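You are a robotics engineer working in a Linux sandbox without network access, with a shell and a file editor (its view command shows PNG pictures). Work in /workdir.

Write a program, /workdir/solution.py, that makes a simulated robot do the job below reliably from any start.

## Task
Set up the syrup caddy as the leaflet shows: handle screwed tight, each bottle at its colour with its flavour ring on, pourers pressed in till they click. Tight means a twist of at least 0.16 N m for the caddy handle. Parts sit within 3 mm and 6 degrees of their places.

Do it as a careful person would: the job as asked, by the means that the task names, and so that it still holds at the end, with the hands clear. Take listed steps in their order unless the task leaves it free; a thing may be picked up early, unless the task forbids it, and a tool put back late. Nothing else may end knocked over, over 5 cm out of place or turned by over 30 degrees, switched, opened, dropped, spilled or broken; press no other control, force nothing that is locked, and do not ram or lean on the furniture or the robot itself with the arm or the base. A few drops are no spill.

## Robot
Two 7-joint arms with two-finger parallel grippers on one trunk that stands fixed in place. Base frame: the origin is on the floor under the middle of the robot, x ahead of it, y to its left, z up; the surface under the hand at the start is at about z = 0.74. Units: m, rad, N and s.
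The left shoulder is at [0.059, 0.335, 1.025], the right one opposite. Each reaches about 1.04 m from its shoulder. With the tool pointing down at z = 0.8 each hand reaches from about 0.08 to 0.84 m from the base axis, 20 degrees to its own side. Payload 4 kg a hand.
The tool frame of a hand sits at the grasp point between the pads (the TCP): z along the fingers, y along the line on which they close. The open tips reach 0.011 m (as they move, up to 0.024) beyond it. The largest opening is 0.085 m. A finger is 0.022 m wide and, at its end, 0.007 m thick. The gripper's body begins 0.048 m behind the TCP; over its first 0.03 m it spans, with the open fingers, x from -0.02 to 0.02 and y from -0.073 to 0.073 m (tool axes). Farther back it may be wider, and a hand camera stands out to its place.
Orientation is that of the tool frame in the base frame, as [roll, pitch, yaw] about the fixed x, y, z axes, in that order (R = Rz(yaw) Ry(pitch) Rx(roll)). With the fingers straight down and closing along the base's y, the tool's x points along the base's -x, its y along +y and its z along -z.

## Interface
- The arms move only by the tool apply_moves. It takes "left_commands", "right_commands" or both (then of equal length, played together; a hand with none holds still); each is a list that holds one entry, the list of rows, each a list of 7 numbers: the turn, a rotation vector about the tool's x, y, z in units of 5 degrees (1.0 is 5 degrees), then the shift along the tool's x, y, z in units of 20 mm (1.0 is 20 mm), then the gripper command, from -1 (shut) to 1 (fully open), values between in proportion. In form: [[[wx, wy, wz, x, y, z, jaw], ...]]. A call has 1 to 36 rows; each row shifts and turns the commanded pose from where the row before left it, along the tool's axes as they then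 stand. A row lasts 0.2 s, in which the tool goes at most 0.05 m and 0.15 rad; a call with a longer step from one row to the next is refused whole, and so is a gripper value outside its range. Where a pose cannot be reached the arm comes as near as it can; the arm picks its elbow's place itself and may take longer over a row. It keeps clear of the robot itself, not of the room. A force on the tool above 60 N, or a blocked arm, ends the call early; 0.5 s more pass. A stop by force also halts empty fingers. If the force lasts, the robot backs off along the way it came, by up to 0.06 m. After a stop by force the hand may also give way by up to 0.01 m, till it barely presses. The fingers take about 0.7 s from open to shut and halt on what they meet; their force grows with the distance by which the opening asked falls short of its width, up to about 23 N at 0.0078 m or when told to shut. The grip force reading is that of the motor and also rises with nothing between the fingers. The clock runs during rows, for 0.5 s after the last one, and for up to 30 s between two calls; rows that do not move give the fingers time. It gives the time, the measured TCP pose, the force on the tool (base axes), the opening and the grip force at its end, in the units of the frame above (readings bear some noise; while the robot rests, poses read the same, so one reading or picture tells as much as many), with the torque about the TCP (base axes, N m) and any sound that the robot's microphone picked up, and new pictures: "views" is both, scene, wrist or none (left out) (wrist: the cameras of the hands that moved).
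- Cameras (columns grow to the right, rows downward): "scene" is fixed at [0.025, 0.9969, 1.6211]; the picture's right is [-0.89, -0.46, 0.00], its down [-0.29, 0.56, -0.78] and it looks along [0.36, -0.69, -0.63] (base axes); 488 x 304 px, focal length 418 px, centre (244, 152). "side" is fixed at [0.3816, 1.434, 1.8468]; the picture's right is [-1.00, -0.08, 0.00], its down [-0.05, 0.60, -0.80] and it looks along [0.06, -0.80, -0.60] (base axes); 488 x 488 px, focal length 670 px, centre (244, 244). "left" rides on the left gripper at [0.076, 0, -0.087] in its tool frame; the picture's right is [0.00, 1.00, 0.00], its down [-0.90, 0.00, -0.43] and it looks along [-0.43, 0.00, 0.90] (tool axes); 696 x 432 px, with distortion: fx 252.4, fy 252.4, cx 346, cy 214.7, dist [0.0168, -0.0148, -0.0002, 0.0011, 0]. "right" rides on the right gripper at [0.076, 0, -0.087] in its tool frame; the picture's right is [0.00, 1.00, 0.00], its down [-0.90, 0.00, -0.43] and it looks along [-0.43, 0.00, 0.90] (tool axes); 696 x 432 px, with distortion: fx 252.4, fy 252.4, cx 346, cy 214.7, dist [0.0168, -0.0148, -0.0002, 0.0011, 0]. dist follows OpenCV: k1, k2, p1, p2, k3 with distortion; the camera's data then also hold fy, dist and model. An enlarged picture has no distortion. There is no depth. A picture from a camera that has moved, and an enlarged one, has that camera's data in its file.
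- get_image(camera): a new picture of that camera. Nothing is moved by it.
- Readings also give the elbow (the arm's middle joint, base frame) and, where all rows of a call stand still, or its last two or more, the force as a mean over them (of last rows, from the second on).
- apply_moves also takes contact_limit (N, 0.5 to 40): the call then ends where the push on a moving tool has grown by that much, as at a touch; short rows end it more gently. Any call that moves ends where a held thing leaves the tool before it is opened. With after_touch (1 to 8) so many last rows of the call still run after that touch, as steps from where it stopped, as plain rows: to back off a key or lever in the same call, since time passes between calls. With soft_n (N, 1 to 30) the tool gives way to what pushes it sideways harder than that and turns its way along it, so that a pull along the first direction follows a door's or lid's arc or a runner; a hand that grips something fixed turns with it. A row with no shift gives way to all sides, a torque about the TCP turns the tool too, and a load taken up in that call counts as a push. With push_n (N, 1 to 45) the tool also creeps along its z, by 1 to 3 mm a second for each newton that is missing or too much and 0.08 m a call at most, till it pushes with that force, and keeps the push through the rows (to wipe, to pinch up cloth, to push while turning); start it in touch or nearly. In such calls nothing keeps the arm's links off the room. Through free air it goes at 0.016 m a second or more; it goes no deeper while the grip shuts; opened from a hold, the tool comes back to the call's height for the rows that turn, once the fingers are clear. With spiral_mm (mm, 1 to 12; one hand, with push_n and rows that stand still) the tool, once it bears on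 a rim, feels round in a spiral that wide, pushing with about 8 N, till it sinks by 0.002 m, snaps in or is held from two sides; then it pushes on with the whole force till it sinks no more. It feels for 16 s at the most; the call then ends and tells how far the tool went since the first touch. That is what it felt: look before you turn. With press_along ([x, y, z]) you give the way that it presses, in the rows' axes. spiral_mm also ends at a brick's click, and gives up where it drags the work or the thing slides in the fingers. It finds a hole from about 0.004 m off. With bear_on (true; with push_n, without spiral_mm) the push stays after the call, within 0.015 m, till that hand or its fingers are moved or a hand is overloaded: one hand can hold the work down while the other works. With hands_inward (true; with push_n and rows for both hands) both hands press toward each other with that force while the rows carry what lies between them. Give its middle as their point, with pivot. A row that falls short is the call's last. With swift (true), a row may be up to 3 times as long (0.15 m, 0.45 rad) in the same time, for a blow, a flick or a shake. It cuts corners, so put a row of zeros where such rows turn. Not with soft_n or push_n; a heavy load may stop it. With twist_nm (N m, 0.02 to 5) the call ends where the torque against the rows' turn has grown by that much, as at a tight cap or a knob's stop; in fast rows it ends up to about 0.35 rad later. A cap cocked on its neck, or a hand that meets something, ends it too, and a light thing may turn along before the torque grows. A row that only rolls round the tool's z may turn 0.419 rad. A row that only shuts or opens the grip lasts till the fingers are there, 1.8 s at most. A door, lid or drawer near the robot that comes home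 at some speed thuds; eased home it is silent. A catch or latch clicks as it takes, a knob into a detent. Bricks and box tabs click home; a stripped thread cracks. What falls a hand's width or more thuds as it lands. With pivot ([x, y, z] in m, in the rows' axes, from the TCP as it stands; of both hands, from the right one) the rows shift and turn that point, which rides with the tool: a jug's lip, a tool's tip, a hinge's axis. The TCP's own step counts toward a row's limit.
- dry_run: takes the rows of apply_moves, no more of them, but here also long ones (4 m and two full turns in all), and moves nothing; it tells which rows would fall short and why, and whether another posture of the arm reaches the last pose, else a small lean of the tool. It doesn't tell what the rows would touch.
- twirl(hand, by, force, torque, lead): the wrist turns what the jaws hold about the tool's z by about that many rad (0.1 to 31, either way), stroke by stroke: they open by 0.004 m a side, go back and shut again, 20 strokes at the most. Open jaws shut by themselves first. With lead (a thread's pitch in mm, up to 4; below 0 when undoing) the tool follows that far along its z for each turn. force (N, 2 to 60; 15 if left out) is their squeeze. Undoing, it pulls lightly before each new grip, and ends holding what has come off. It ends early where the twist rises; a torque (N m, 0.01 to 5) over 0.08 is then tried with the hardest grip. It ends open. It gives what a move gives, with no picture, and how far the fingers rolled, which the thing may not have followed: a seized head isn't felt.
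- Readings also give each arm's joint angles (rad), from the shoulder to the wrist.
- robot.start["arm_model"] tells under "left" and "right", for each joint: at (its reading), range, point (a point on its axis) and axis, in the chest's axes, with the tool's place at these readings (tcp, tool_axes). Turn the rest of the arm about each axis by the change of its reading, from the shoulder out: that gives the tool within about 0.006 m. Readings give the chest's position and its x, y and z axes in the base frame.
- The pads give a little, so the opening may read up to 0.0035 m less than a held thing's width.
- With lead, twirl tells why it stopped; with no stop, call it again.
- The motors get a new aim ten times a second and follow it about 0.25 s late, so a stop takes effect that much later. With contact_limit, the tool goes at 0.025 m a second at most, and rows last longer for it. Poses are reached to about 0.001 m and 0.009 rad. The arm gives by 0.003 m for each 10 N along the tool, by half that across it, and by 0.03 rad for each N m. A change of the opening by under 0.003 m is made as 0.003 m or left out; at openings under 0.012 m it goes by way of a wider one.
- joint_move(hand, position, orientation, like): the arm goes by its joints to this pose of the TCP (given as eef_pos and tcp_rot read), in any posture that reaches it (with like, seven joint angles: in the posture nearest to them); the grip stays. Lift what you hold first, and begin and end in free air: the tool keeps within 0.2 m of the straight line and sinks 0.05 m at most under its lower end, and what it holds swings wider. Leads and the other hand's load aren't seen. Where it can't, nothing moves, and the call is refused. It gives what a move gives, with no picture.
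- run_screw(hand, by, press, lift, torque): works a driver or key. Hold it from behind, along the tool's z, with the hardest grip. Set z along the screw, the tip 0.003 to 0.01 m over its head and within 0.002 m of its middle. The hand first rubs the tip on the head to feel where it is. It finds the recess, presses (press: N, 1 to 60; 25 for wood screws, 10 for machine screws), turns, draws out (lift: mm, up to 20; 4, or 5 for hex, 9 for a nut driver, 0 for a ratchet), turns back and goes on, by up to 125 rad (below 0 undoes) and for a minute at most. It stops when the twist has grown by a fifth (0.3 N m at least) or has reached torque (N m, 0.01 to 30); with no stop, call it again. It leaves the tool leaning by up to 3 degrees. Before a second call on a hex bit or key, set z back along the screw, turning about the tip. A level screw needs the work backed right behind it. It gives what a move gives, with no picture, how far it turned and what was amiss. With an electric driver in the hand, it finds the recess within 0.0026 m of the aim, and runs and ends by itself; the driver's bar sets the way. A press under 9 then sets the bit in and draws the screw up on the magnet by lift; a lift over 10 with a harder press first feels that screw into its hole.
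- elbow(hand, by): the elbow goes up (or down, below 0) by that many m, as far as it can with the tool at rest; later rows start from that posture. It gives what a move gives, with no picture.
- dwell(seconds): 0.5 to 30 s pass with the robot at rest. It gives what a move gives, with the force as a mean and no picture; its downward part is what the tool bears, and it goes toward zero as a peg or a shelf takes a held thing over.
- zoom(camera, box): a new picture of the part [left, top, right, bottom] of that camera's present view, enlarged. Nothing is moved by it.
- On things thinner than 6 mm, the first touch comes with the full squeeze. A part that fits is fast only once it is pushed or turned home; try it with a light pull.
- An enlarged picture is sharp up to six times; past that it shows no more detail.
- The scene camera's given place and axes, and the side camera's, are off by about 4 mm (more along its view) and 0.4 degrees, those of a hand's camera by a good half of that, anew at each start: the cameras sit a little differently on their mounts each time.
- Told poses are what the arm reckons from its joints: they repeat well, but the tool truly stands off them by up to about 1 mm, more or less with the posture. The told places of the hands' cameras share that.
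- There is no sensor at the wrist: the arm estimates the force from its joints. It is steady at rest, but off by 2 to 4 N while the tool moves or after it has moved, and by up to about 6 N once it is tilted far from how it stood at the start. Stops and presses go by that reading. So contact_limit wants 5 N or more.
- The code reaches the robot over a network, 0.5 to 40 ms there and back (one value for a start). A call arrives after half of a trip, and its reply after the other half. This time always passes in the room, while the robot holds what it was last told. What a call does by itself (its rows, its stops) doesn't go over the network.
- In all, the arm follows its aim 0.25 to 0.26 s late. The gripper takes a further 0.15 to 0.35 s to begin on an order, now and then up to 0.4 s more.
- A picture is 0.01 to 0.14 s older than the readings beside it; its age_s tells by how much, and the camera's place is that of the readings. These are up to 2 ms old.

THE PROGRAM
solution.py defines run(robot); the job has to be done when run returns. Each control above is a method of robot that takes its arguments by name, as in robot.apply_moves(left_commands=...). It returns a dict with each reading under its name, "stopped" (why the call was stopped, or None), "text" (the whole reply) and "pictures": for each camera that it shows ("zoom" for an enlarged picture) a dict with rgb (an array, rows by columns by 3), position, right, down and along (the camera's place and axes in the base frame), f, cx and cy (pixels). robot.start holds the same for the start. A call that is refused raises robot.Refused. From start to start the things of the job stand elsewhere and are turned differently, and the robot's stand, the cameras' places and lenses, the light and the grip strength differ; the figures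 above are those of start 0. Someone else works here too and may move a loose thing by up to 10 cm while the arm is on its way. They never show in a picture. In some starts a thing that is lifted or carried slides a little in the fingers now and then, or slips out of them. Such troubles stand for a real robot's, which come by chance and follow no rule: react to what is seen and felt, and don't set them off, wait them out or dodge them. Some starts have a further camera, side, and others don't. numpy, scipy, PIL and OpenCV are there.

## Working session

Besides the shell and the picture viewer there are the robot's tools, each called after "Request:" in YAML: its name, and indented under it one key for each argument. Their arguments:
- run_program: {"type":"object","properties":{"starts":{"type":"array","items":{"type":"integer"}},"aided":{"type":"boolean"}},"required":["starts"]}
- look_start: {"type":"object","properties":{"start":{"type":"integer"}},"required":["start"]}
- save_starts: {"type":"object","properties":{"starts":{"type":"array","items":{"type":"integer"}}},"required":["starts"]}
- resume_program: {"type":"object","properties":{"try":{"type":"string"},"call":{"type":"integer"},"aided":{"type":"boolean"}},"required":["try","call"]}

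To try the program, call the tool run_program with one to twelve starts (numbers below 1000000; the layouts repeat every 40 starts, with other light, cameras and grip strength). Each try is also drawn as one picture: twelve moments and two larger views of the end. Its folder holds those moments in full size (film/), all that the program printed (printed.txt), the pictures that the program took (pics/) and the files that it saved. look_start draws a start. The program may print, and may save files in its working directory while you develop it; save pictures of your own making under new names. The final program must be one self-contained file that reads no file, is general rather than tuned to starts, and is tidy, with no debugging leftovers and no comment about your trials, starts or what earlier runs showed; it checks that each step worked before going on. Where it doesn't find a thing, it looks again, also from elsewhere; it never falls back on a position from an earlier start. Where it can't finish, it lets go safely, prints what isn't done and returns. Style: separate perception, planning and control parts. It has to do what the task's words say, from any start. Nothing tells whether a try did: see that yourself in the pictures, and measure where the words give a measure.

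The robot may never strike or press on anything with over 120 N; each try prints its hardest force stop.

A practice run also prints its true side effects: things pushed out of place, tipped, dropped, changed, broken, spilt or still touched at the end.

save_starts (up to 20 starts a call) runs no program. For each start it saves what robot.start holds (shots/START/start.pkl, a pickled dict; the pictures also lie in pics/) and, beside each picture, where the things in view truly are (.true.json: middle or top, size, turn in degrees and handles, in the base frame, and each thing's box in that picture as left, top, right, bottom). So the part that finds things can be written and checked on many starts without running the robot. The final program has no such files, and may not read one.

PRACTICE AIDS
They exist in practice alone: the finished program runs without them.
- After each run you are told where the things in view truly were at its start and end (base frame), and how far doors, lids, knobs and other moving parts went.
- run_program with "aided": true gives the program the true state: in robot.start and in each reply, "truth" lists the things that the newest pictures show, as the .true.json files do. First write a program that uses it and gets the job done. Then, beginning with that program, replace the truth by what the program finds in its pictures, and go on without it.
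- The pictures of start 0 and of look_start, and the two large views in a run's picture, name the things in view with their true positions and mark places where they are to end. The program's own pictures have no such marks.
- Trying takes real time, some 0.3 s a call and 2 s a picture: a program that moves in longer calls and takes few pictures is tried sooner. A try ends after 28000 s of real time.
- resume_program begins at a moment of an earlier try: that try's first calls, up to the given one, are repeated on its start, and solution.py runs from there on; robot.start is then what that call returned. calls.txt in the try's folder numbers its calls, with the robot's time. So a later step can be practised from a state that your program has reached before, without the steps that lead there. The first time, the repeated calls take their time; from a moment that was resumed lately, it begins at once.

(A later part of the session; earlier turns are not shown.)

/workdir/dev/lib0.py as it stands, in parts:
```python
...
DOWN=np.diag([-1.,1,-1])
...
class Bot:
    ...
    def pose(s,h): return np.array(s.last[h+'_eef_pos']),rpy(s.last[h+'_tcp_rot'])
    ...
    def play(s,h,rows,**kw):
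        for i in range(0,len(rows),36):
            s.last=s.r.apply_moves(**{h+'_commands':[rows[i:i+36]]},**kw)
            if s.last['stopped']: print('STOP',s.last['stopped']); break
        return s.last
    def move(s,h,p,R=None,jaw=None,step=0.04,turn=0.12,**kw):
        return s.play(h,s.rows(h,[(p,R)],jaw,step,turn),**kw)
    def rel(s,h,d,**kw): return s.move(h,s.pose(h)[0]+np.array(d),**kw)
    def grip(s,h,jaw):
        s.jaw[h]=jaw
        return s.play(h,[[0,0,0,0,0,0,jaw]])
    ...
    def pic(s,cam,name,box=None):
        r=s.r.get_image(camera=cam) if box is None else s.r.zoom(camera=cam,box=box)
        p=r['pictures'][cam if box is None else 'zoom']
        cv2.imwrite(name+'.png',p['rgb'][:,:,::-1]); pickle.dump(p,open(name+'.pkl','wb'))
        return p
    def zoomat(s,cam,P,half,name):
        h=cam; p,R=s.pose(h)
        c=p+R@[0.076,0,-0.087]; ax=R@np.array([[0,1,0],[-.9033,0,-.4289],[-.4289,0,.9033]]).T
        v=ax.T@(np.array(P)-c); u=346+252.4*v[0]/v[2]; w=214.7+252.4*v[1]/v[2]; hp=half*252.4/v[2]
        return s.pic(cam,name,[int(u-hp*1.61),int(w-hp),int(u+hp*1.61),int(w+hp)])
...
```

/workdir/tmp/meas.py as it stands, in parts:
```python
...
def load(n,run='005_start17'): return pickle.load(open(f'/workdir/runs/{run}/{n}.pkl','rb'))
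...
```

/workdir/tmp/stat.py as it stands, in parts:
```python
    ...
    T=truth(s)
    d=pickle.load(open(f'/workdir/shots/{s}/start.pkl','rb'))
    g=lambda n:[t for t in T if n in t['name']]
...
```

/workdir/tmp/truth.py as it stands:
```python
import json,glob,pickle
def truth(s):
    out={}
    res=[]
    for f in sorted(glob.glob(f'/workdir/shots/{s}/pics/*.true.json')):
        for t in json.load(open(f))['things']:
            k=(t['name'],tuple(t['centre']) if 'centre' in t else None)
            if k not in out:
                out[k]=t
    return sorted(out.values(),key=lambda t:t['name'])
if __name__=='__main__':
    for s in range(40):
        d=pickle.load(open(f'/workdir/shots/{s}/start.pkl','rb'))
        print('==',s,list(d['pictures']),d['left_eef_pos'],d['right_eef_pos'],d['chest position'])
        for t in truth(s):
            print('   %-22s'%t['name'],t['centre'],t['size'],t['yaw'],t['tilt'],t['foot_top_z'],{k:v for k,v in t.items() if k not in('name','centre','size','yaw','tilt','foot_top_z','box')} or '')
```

View /workdir/tmp/a.png

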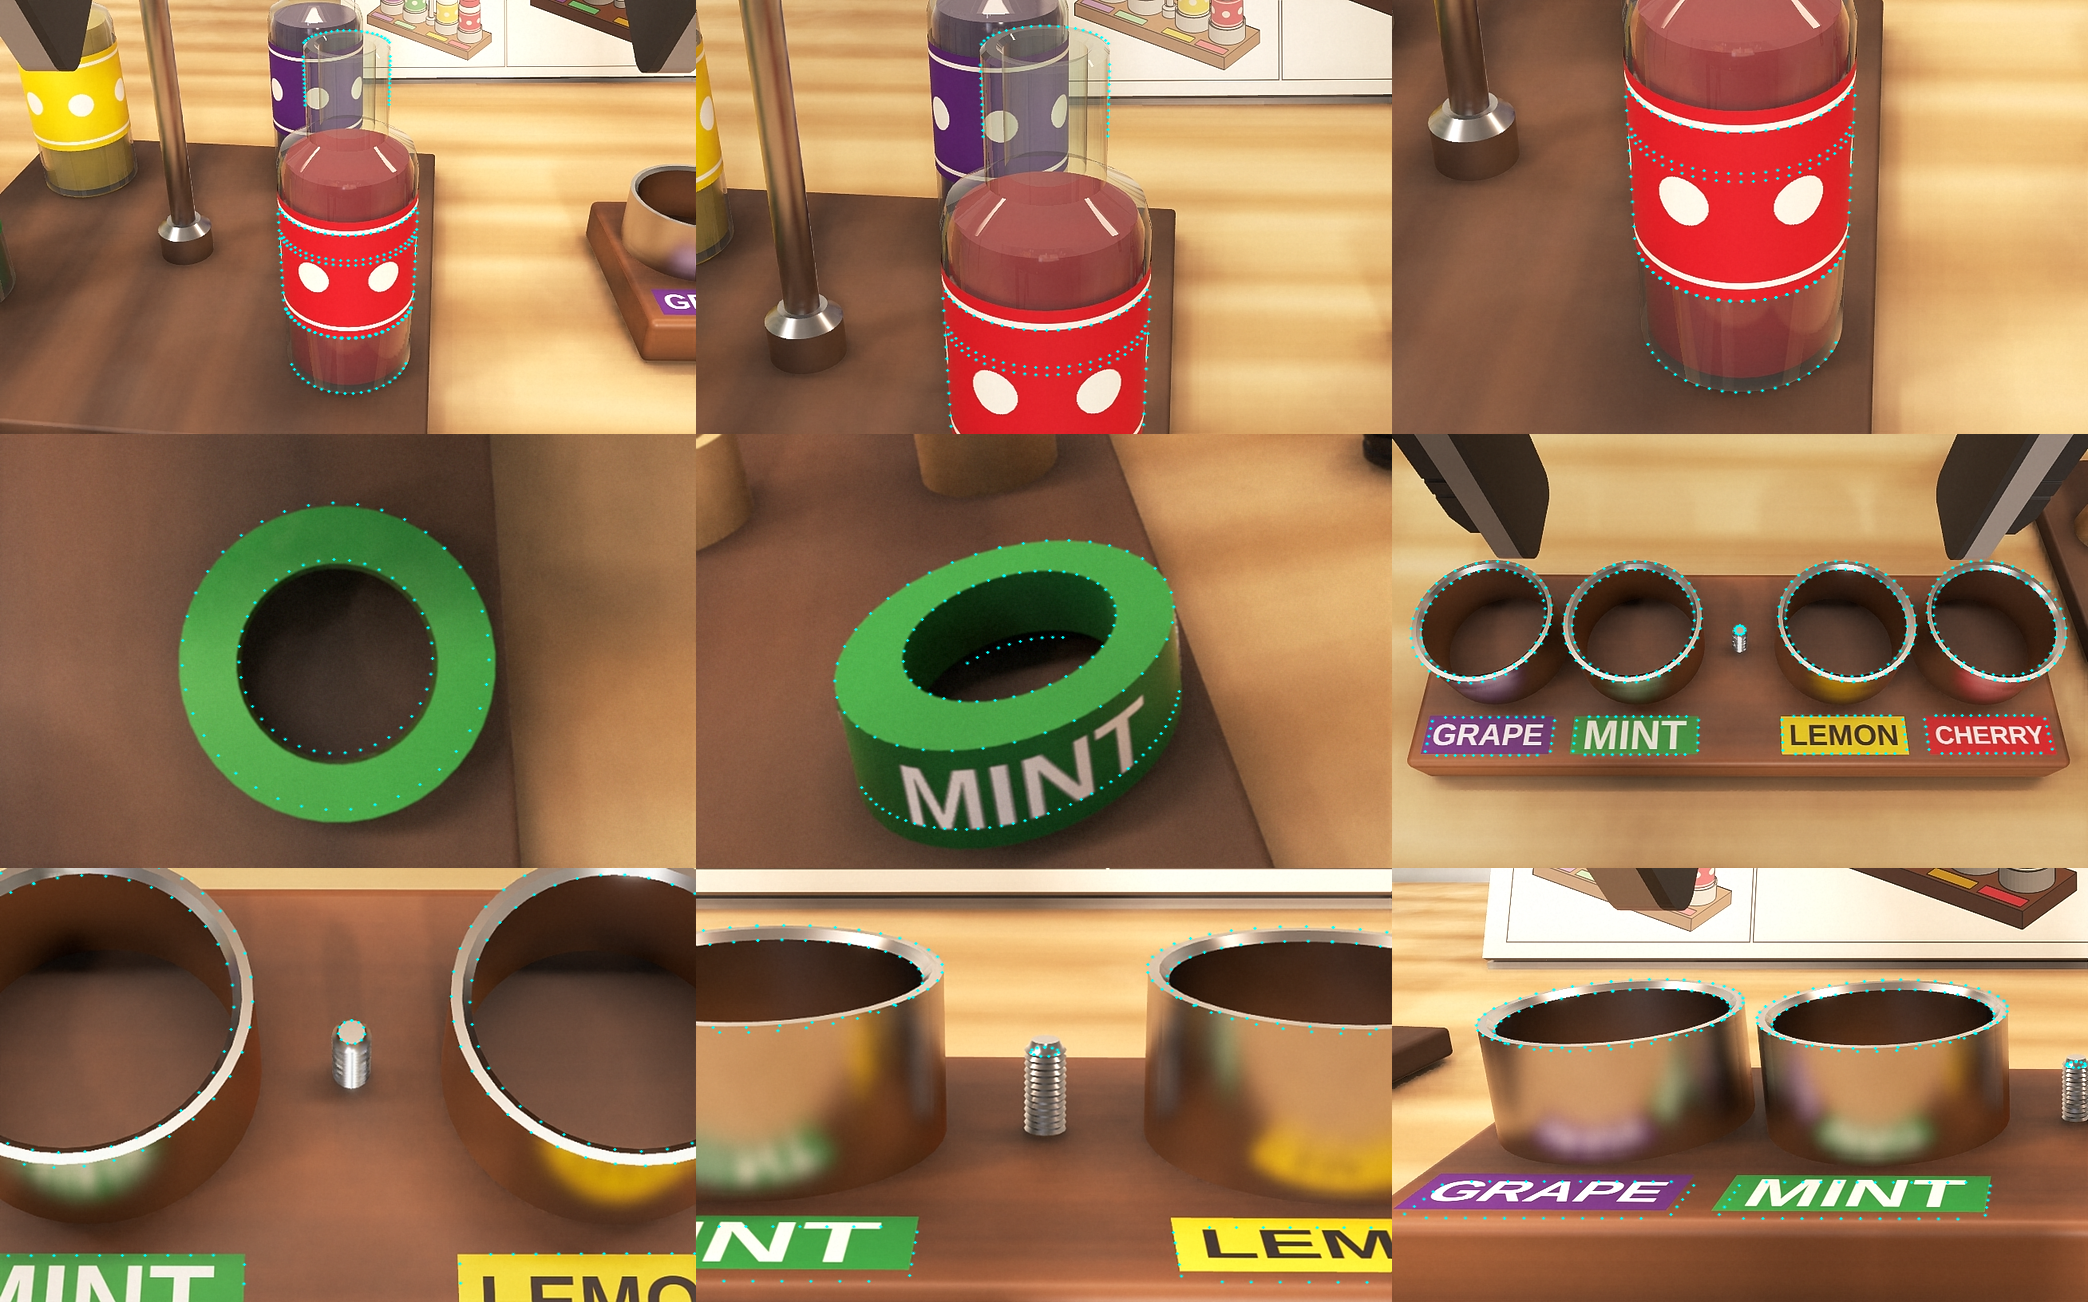

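```bash
cd /workdir/tmp; cat > kin.py <<'E'
import pickle,numpy as np
from scipy.spatial.transform import Rotation as Rot
np.set_printoptions(precision=4,suppress=True,linewidth=160)
def fk(m,q):
    R=np.eye(3);t=np.zeros(3);P=[];A=[]
    for i in range(7):
        a=np.array(m['axis'][i]);a/=np.linalg.norm(a);p=np.array(m['point'][i])
        P.append(R@p+t);A.append(R@a)
        Ri=Rot.from_rotvec(a*(q[i]-m['at'][i])).as_matrix()
        t=R@(p-Ri@p)+t;R=R@Ri
    return R@m['tcp']+t,R@np.array(m['tool_axes']).T,np.array(P),np.array(A)
d=pickle.load(open('../shots/17/start.pkl','rb'))
for h in('left','right'):
    m=d['arm_model'][h]; p,R,P,A=fk(m,np.zeros(7)); print(h,p,'\n',R,'\n',np.hstack([P,A]))
m=d['arm_model']['left']
for q,p in [([0.391, 0.386, -0.527, 1.574, 0.813, 0.949, 1.897],[0.5497, 0.0303, 1.0593]),([0.59, 0.377, 0.326, 1.557, -0.124, 1.229, -1.817],[0.4796, 0.1707, 0.9998])]:
    r=fk(m,q); print(r[0]+[0,0,1.0247]-p,Rot.from_matrix(r[1]).as_euler('xyz'))
E
python3 kin.py
```

```text
left [0.06   0.3288 1.0446] 
 [[-1.      0.0002 -0.0001]
 [-0.0002 -1.      0.    ]
 [-0.0001  0.      1.    ]] 
 [[ 0.06    0.33   -0.1284  0.      0.     -1.    ]
 [ 0.06    0.3354  0.     -0.      1.      0.    ]
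 [ 0.06    0.3417  0.2103 -0.0001  0.      1.    ]
 [ 0.06    0.3354  0.4208 -0.0001  1.     -0.    ]
 [ 0.06    0.3291  0.6291 -0.0001  0.      1.    ]
 [ 0.06    0.3289  0.7351 -0.0002  1.      0.    ]
 [ 0.06    0.3287  0.9025 -0.0001  0.      1.    ]]
right [ 0.0602 -0.3288  1.0446] 
 [[-1.      0.0001  0.0002]
 [-0.0001 -1.     -0.    ]
 [ 0.0002 -0.      1.    ]] 
 [[ 0.06   -0.33   -0.1284  0.      0.      1.    ]
 [ 0.06   -0.3354  0.     -0.0001  1.      0.    ]
 [ 0.06   -0.3417  0.2104 -0.0001  0.     -1.    ]
 [ 0.06   -0.3354  0.4207  0.      1.     -0.    ]
 [ 0.0601 -0.329   0.6291 -0.0002 -0.0001 -1.    ]
 [ 0.0601 -0.3288  0.7351  0.      1.     -0.0001]
 [ 0.0602 -0.3287  0.9025 -0.0002  0.     -1.    ]]
[0.0006 0.0003 0.0005] [-3.1413  0.6094 -3.1406]
[-0.0008 -0.0003 -0.0004] [-3.1413 -0.0016  1.5734]
```

```bash
cd /workdir; cat >> dev/lib0.py <<'E'
LOG=open('log.txt','w')
def log(*a): print(*a,file=LOG,flush=True)
STD=('stopped','text','time','pictures','truth','chest position','chest axes')
def show(s,h,tag=''):
    L=s.last
    extra=[l for l in L['text'].split('\n') if not l.startswith(('left_','right_','time:','chest','left joints','right joints'))]
    log(tag,'t=%.1f'%L['time'],L[h+'_eef_pos'],L[h+'_tcp_rot'],'F',L[h+'_contact_force'],'T',L[h+'_torque'],'w',L[h+'_grip_width'],L[h+'_grip_force'],extra)
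Bot.show=show
def jaw(w): return w/0.0425-1
def tr(b,name):
    r=b.r.get_image(camera='side')
    return [(t['centre'],t['yaw'],t['tilt']) for t in r['truth'] if t['name']==name]
def fine(b,h,p,R):
    b.move(h,p,R)
    for i in range(2):
        if np.linalg.norm(b.pose(h)[0]-p)>0.0004: b.move(h,p,R)
E
cat dev/lib0.py > solution.py; cat >> solution.py <<'E'
def run(robot):
    b=Bot(robot); h='left'
    b.move('right',[0.42,-0.3,1.05])
    b.move(h,[0.545,0.305,0.99],DOWN,jaw=jaw(0.055))
    fine(b,h,[0.545,0.305,0.905],DOWN); b.show(h,'at')
    b.pic(h,'a0')
    b.grip(h,-1); b.show(h,'grip')
    b.move(h,[0.545,0.305,0.93],DOWN,step=0.005); b.show(h,'lift')
    b.move(h,[0.545,0.305,1.04],DOWN); b.show(h,'lift')
    b.pic(h,'a1')
    b.move(h,[0.536,0.0,1.04],DOWN); b.show(h,'over')
    b.move(h,[0.536,0.0,0.98],DOWN); b.pic(h,'a2'); b.zoomat(h,[0.536,0,0.80],0.05,'a3'); log(tr(b,'caddy handle'))
    fine(b,h,[0.536,0.0,0.929],DOWN); b.show(h,'pre')
    b.play(h,[[0,0,0,0,0,0,-1]]*5,push_n=8,spiral_mm=4); b.show(h,'spiral'); log(tr(b,'caddy handle'))
    for i in range(4):
        b.last=robot.twirl(hand=h,by=25,force=15,torque=0.2,lead=1.0); b.show(h,'twirl'); log(tr(b,'caddy handle'),tr(b,'syrup caddy'))
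        b.jaw[h]=jaw(b.last['left_grip_width'])
    b.pic(h,'a4')
    b.grip(h,jaw(0.06)); b.rel(h,[0,0,0.08])
    b.pic(h,'a5')
E
```

```text
(no output)
```

Request:
run_program:
  starts: [17]
  aided: true

```text
start 17: the program ran to its end; ended at 175 s after 35 calls; force stops 0; side effects: none; picture: runs/007_start17/film.png
truly, at the start (base frame, m): grape syrup bottle middle [0.619, 0.252, 0.809], turned -57.0 degrees; grape flavour ring middle [0.48, -0.236, 0.758], turned -86.0 degrees; mint syrup bottle middle [0.515, 0.392, 0.809], turned -86.0 degrees; mint flavour ring middle [0.538, -0.34, 0.758], turned -86.0 degrees; lemon syrup bottle middle [0.609, 0.365, 0.809], turned -95.0 degrees; lemon flavour ring middle [0.526, -0.178, 0.758], turned -86.0 degrees; cherry syrup bottle middle [0.482, 0.235, 0.809], turned 91.0 degrees; cherry flavour ring middle [0.484, -0.29, 0.758], turned -86.0 degrees; caddy handle middle [0.545, 0.305, 0.831], turned -95.0 degrees; pourer middle [0.654, -0.131, 0.776], turned 7.0 degrees; pourer middle [0.669, -0.234, 0.776], turned 140.0 degrees; pourer middle [0.732, -0.323, 0.776], turned 72.0 degrees; pourer middle [0.608, -0.419, 0.776], turned -59.0 degrees; bottle board middle [0.545, 0.305, 0.752], turned -95.0 degrees; syrup caddy middle [0.53, 0.0, 0.762], turned -90.0 degrees; pourer board middle [0.554, -0.258, 0.754], turned -86.0 degrees
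truly, at the end (base frame, m): grape syrup bottle middle [0.619, 0.252, 0.809], turned -57.0 degrees; grape flavour ring middle [0.48, -0.236, 0.758], turned -86.0 degrees; mint syrup bottle middle [0.515, 0.392, 0.809], turned -86.0 degrees; mint flavour ring middle [0.538, -0.34, 0.758], turned -86.0 degrees; lemon syrup bottle middle [0.609, 0.365, 0.809], turned -95.0 degrees; lemon flavour ring middle [0.526, -0.178, 0.758], turned -86.0 degrees; cherry syrup bottle middle [0.482, 0.235, 0.809], turned 91.0 degrees; cherry flavour ring middle [0.484, -0.29, 0.758], turned -86.0 degrees; caddy handle middle [0.537, 0.001, 0.84], turned -94.0 degrees; pourer middle [0.654, -0.131, 0.776], turned 7.0 degrees; pourer middle [0.669, -0.234, 0.776], turned 140.0 degrees; pourer middle [0.732, -0.323, 0.776], turned 72.0 degrees; pourer middle [0.608, -0.419, 0.776], turned -59.0 degrees; syrup caddy middle [0.53, 0.001, 0.762], turned -92.0 degrees; pourer board middle [0.554, -0.258, 0.754], turned -86.0 degrees; syrup caddy leaflet middle [0.851, 0.036, 0.873], turned -89.0 degrees
STOP stopped in row 5 (left hand): it sank and bears again, or is held from two sides; the commanded pose is now the measured one
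```

```bash
cd /workdir; cat $(ls -d runs/* | tail -1)/log.txt
```

```text
at t=4.4 [0.5449, 0.3053, 0.9052] [3.141, 0.0, -3.14] F [-0.2, 1.5, 0.1] T [-0.15, 0.0, 0.14] w 0.0552 0.0 []
grip t=6.3 [0.545, 0.3053, 0.9054] [3.141, 0.002, -3.14] F [-0.1, 1.4, 0.2] T [-0.12, 0.01, 0.14] w 0.0315 33.7 []
lift t=7.8 [0.5452, 0.3052, 0.9301] [3.141, 0.002, -3.141] F [1.0, 2.3, -3.1] T [-0.48, 0.22, 0.13] w 0.0315 33.7 []
lift t=9.1 [0.5451, 0.3047, 1.0397] [3.141, 0.002, -3.141] F [-0.2, 1.2, -0.4] T [-0.39, -0.12, -0.09] w 0.0315 34.2 []
over t=12.1 [0.5351, 0.0, 1.0397] [-3.14, -0.001, 3.136] F [1.0, 1.6, -0.4] T [-0.39, 0.19, 0.08] w 0.0315 33.8 []
[([0.535, 0.0, 0.905], -95.0, 0)]
pre t=16.4 [0.5361, 0.0001, 0.929] [-3.138, -0.006, -3.138] F [1.3, 0.6, -1.4] T [-0.27, 0.21, 0.07] w 0.0315 33.6 []
spiral t=18.8 [0.5373, -0.0001, 0.9182] [-3.141, 0.004, 3.14] F [0.1, 1.4, -2.3] T [-0.24, 0.01, 0.17] w 0.0315 33.9 ['the left tool went since the first touch: [0.0009, 0.0001, -0.0099]', 'stopped in row 5 (left hand): it sank and bears again, or is held from two sides; the commanded pose is now the measured one']
[([0.537, 0.0, 0.844], -96.0, 0)]
twirl t=80.8 [0.5378, -0.0, 0.9175] [-3.129, 0.002, 2.435] F [0.3, 1.9, -1.4] T [-0.26, -0.04, 0.15] w 0.0477 0.1 ['fingers rolled: 13.265', 'strokes: 5']
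[([0.537, 0.0, 0.842], -137.0, 0)] [([0.53, 0.0, 0.762], -90.0, 0)]
twirl t=148.6 [0.5369, 0.0007, 0.9164] [3.126, -0.018, -1.923] F [0.0, 0.3, -1.4] T [0.04, 0.05, -0.09] w 0.0477 0.0 ['fingers rolled: 11.432', 'strokes: 6', 'stopped: the twist at the wrist rose to the torque asked for']
[([0.537, 0.001, 0.84], -88.0, 0)] [([0.53, 0.001, 0.762], -90.0, 0)]
twirl t=160.5 [0.537, 0.0007, 0.9165] [3.128, -0.019, -1.928] F [2.2, 2.0, 0.9] T [-0.45, 0.33, -0.15] w 0.0477 0.0 ['fingers rolled: 0.0', 'strokes: 2', 'stopped: the twist at the wrist rose to the torque asked for']
[([0.537, 0.001, 0.84], -90.0, 0)] [([0.53, 0.001, 0.762], -90.0, 0)]
twirl t=173.1 [0.537, 0.0008, 0.9166] [3.133, -0.021, -1.939] F [0.5, 2.5, 0.4] T [-0.41, 0.15, 0.01] w 0.0473 0.1 ['fingers rolled: 0.0', 'strokes: 2', 'stopped: the twist at the wrist rose to the torque asked for']
[([0.537, 0.001, 0.84], -94.0, 0)] [([0.53, 0.001, 0.762], -92.0, 0)]
```

```bash
cd /workdir/tmp; python3 - <<'E'
import pickle,cv2,numpy as np
ims=[]
for s in range(40):
    d=pickle.load(open(f'/workdir/shots/{s}/start.pkl','rb'))
    for c in (['left','right'][s%2],):
        im=cv2.resize(d['pictures'][c]['rgb'][:,:,::-1],(400,248),interpolation=cv2.INTER_AREA); cv2.putText(im,f'{s}',(5,25),0,.8,(255,0,0),2); ims.append(im)
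cv2.imwrite('a.png',np.vstack([np.hstack(ims[i:i+5]) for i in range(0,40,5)]))
for s in range(0,40,3):
    d=pickle.load(open(f'/workdir/shots/{s}/start.pkl','rb'))
    print(s,[(p['f'],p['cx'],p['cy'],p['rgb'].shape[:2],p.get('dist',[0])[0],p.get('model')) for c,p in d['pictures'].items() if c in('left','right')])
E
```

```text
0 [(252.4, 346.0, 214.7, (432, 696), np.float64(0.0168), 'radial'), (252.4, 346.0, 214.7, (432, 696), np.float64(0.0168), 'radial')]
3 [(252.4, 346.0, 214.7, (432, 696), np.float64(0.0168), 'radial'), (252.4, 346.0, 214.7, (432, 696), np.float64(0.0168), 'radial')]
6 [(252.4, 346.0, 214.7, (432, 696), np.float64(0.0168), 'radial'), (252.4, 346.0, 214.7, (432, 696), np.float64(0.0168), 'radial')]
9 [(252.4, 346.0, 214.7, (432, 696), np.float64(0.0168), 'radial'), (252.4, 346.0, 214.7, (432, 696), np.float64(0.0168), 'radial')]
12 [(252.4, 346.0, 214.7, (432, 696), np.float64(0.0168), 'radial'), (252.4, 346.0, 214.7, (432, 696), np.float64(0.0168), 'radial')]
15 [(252.4, 346.0, 214.7, (432, 696), np.float64(0.0168), 'radial'), (252.4, 346.0, 214.7, (432, 696), np.float64(0.0168), 'radial')]
18 [(252.4, 346.0, 214.7, (432, 696), np.float64(0.0168), 'radial'), (252.4, 346.0, 214.7, (432, 696), np.float64(0.0168), 'radial')]
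21 [(252.4, 346.0, 214.7, (432, 696), np.float64(0.0168), 'radial'), (252.4, 346.0, 214.7, (432, 696), np.float64(0.0168), 'radial')]
24 [(252.4, 346.0, 214.7, (432, 696), np.float64(0.0168), 'radial'), (252.4, 346.0, 214.7, (432, 696), np.float64(0.0168), 'radial')]
27 [(252.4, 346.0, 214.7, (432, 696), np.float64(0.0168), 'radial'), (252.4, 346.0, 214.7, (432, 696), np.float64(0.0168), 'radial')]
30 [(252.4, 346.0, 214.7, (432, 696), np.float64(0.0168), 'radial'), (252.4, 346.0, 214.7, (432, 696), np.float64(0.0168), 'radial')]
33 [(252.4, 346.0, 214.7, (432, 696), np.float64(0.0168), 'radial'), (252.4, 346.0, 214.7, (432, 696), np.float64(0.0168), 'radial')]
36 [(252.4, 346.0, 214.7, (432, 696), np.float64(0.0168), 'radial'), (252.4, 346.0, 214.7, (432, 696), np.float64(0.0168), 'radial')]
39 [(252.4, 346.0, 214.7, (432, 696), np.float64(0.0168), 'radial'), (252.4, 346.0, 214.7, (432, 696), np.float64(0.0168), 'radial')]
```

View /workdir/tmp/a.png

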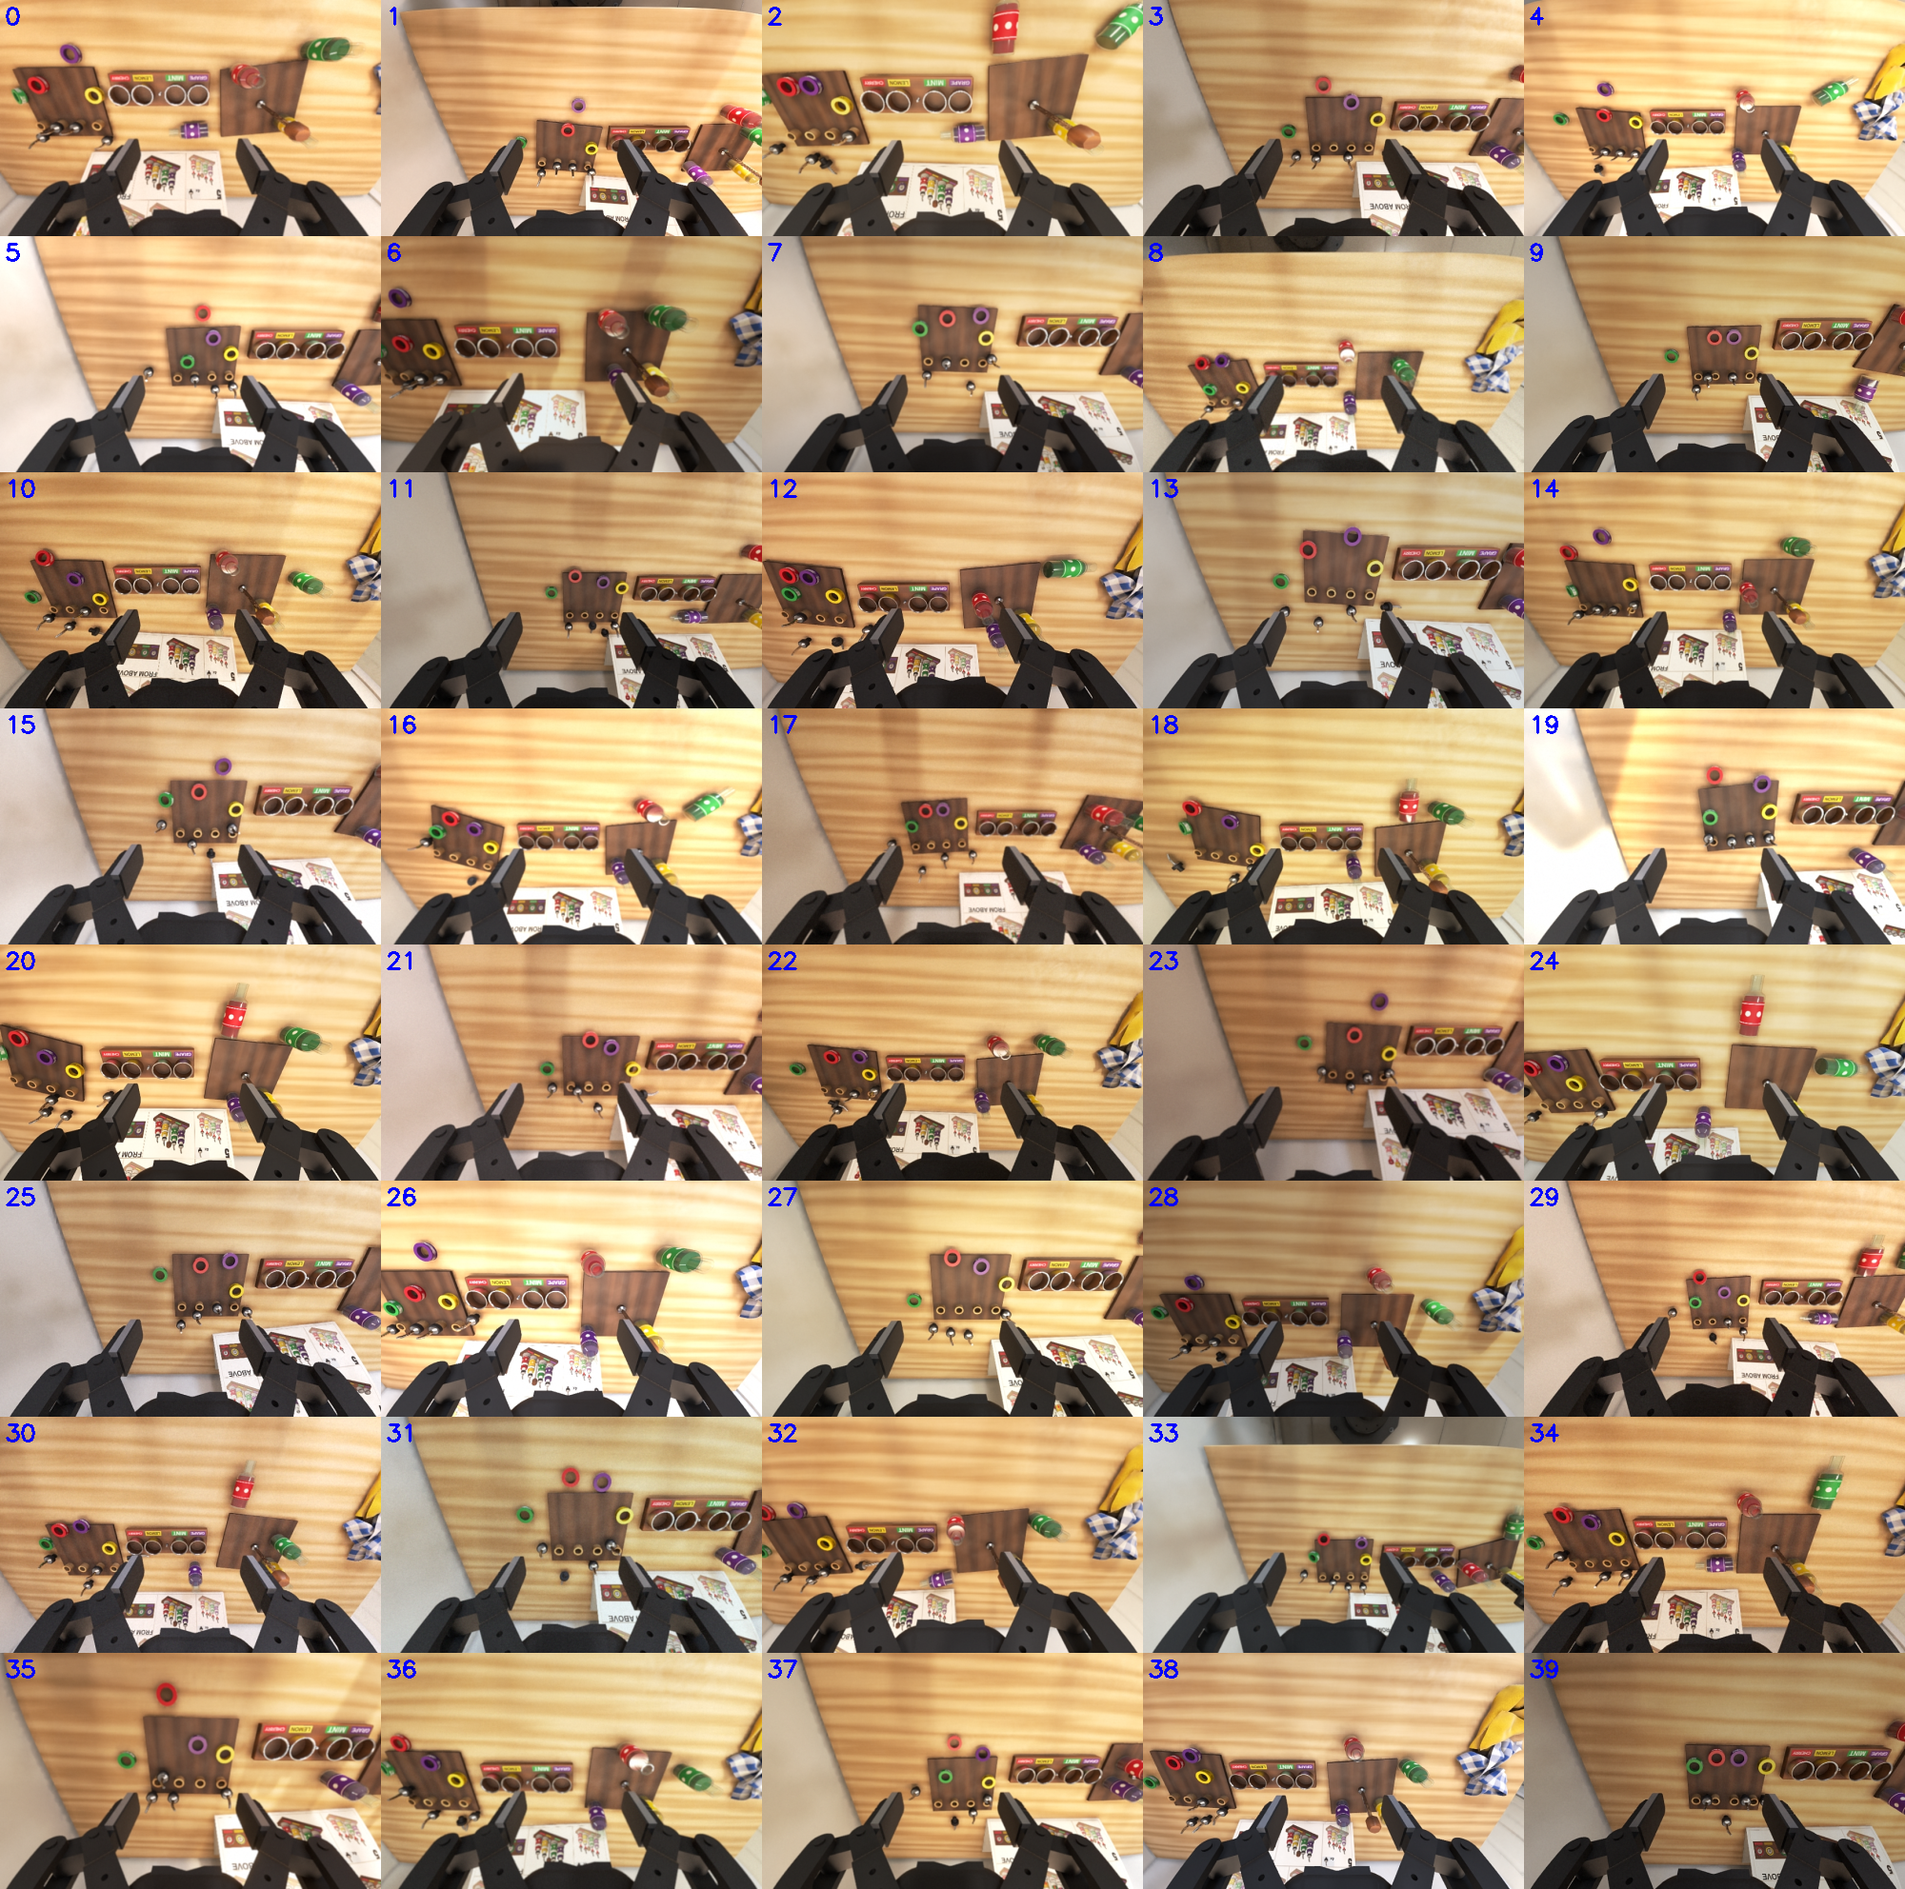

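```bash
cd /workdir/tmp; cat > col.py <<'E'
import pickle,cv2,numpy as np
from truth import truth
def projd(p,X):
    v=X-p['position']; z=v@p['along']; x=(v@p['right'])/z; y=(v@p['down'])/z
    if 'dist' in p:
        k1,k2,p1,p2,_=p['dist']; r=x*x+y*y; k=1+k1*r+k2*r*r
        x,y=x*k+2*p1*x*y+p2*(r+2*x*x),y*k+p1*(r+2*y*y)+2*p2*x*y
    return np.stack([p['cx']+p['f']*x,p['cy']+p['f']*y],-1)
ims=[];tabs=[]
for s in range(40):
    d=pickle.load(open(f'/workdir/shots/{s}/start.pkl','rb'))
    for c in ('left','right'):
        p=d['pictures'][c]; rgb=p['rgb'].astype(np.float32)
        hsv=cv2.cvtColor(rgb/255,cv2.COLOR_RGB2HSV)
        m=(hsv[...,0]>20)&(hsv[...,0]<55)&(hsv[...,1]>.25)&(hsv[...,2]>.4)
        t=np.median(rgb[m],0); tabs.append(t)
        n=np.clip(rgb/t*np.array([225,175,110.]),0,255).astype(np.uint8)
        if c=='right':
            h2=cv2.cvtColor(rgb/t*np.array([225,175,110.],np.float32)/255,cv2.COLOR_RGB2HSV)
            ims.append(cv2.resize(n[:,:,::-1],(400,248),interpolation=cv2.INTER_AREA))
tabs=np.array(tabs); print(tabs.mean(0),tabs.min(0),tabs.max(0)); print((tabs/tabs[:,1:2]).min(0),(tabs/tabs[:,1:2]).max(0))
ims=[]
for s in [0,6,19,23,38,39]:
    d=pickle.load(open(f'/workdir/shots/{s}/start.pkl','rb'))
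    for c in ('left','right'):
        ims.append(cv2.resize(d['pictures'][c]['rgb'][230:390,180:510,::-1],None,fx=2,fy=2,interpolation=cv2.INTER_CUBIC))
cv2.imwrite('a.png',np.vstack([np.hstack(ims[i:i+3]) for i in range(0,12,3)]))
E
python3 col.py
```

```text
[218.4    175.9    118.5375] [160. 118.  76.] [254. 222. 159.]
[1.1441442 1.        0.6216216] [1.3559322  1.         0.74242425]
```

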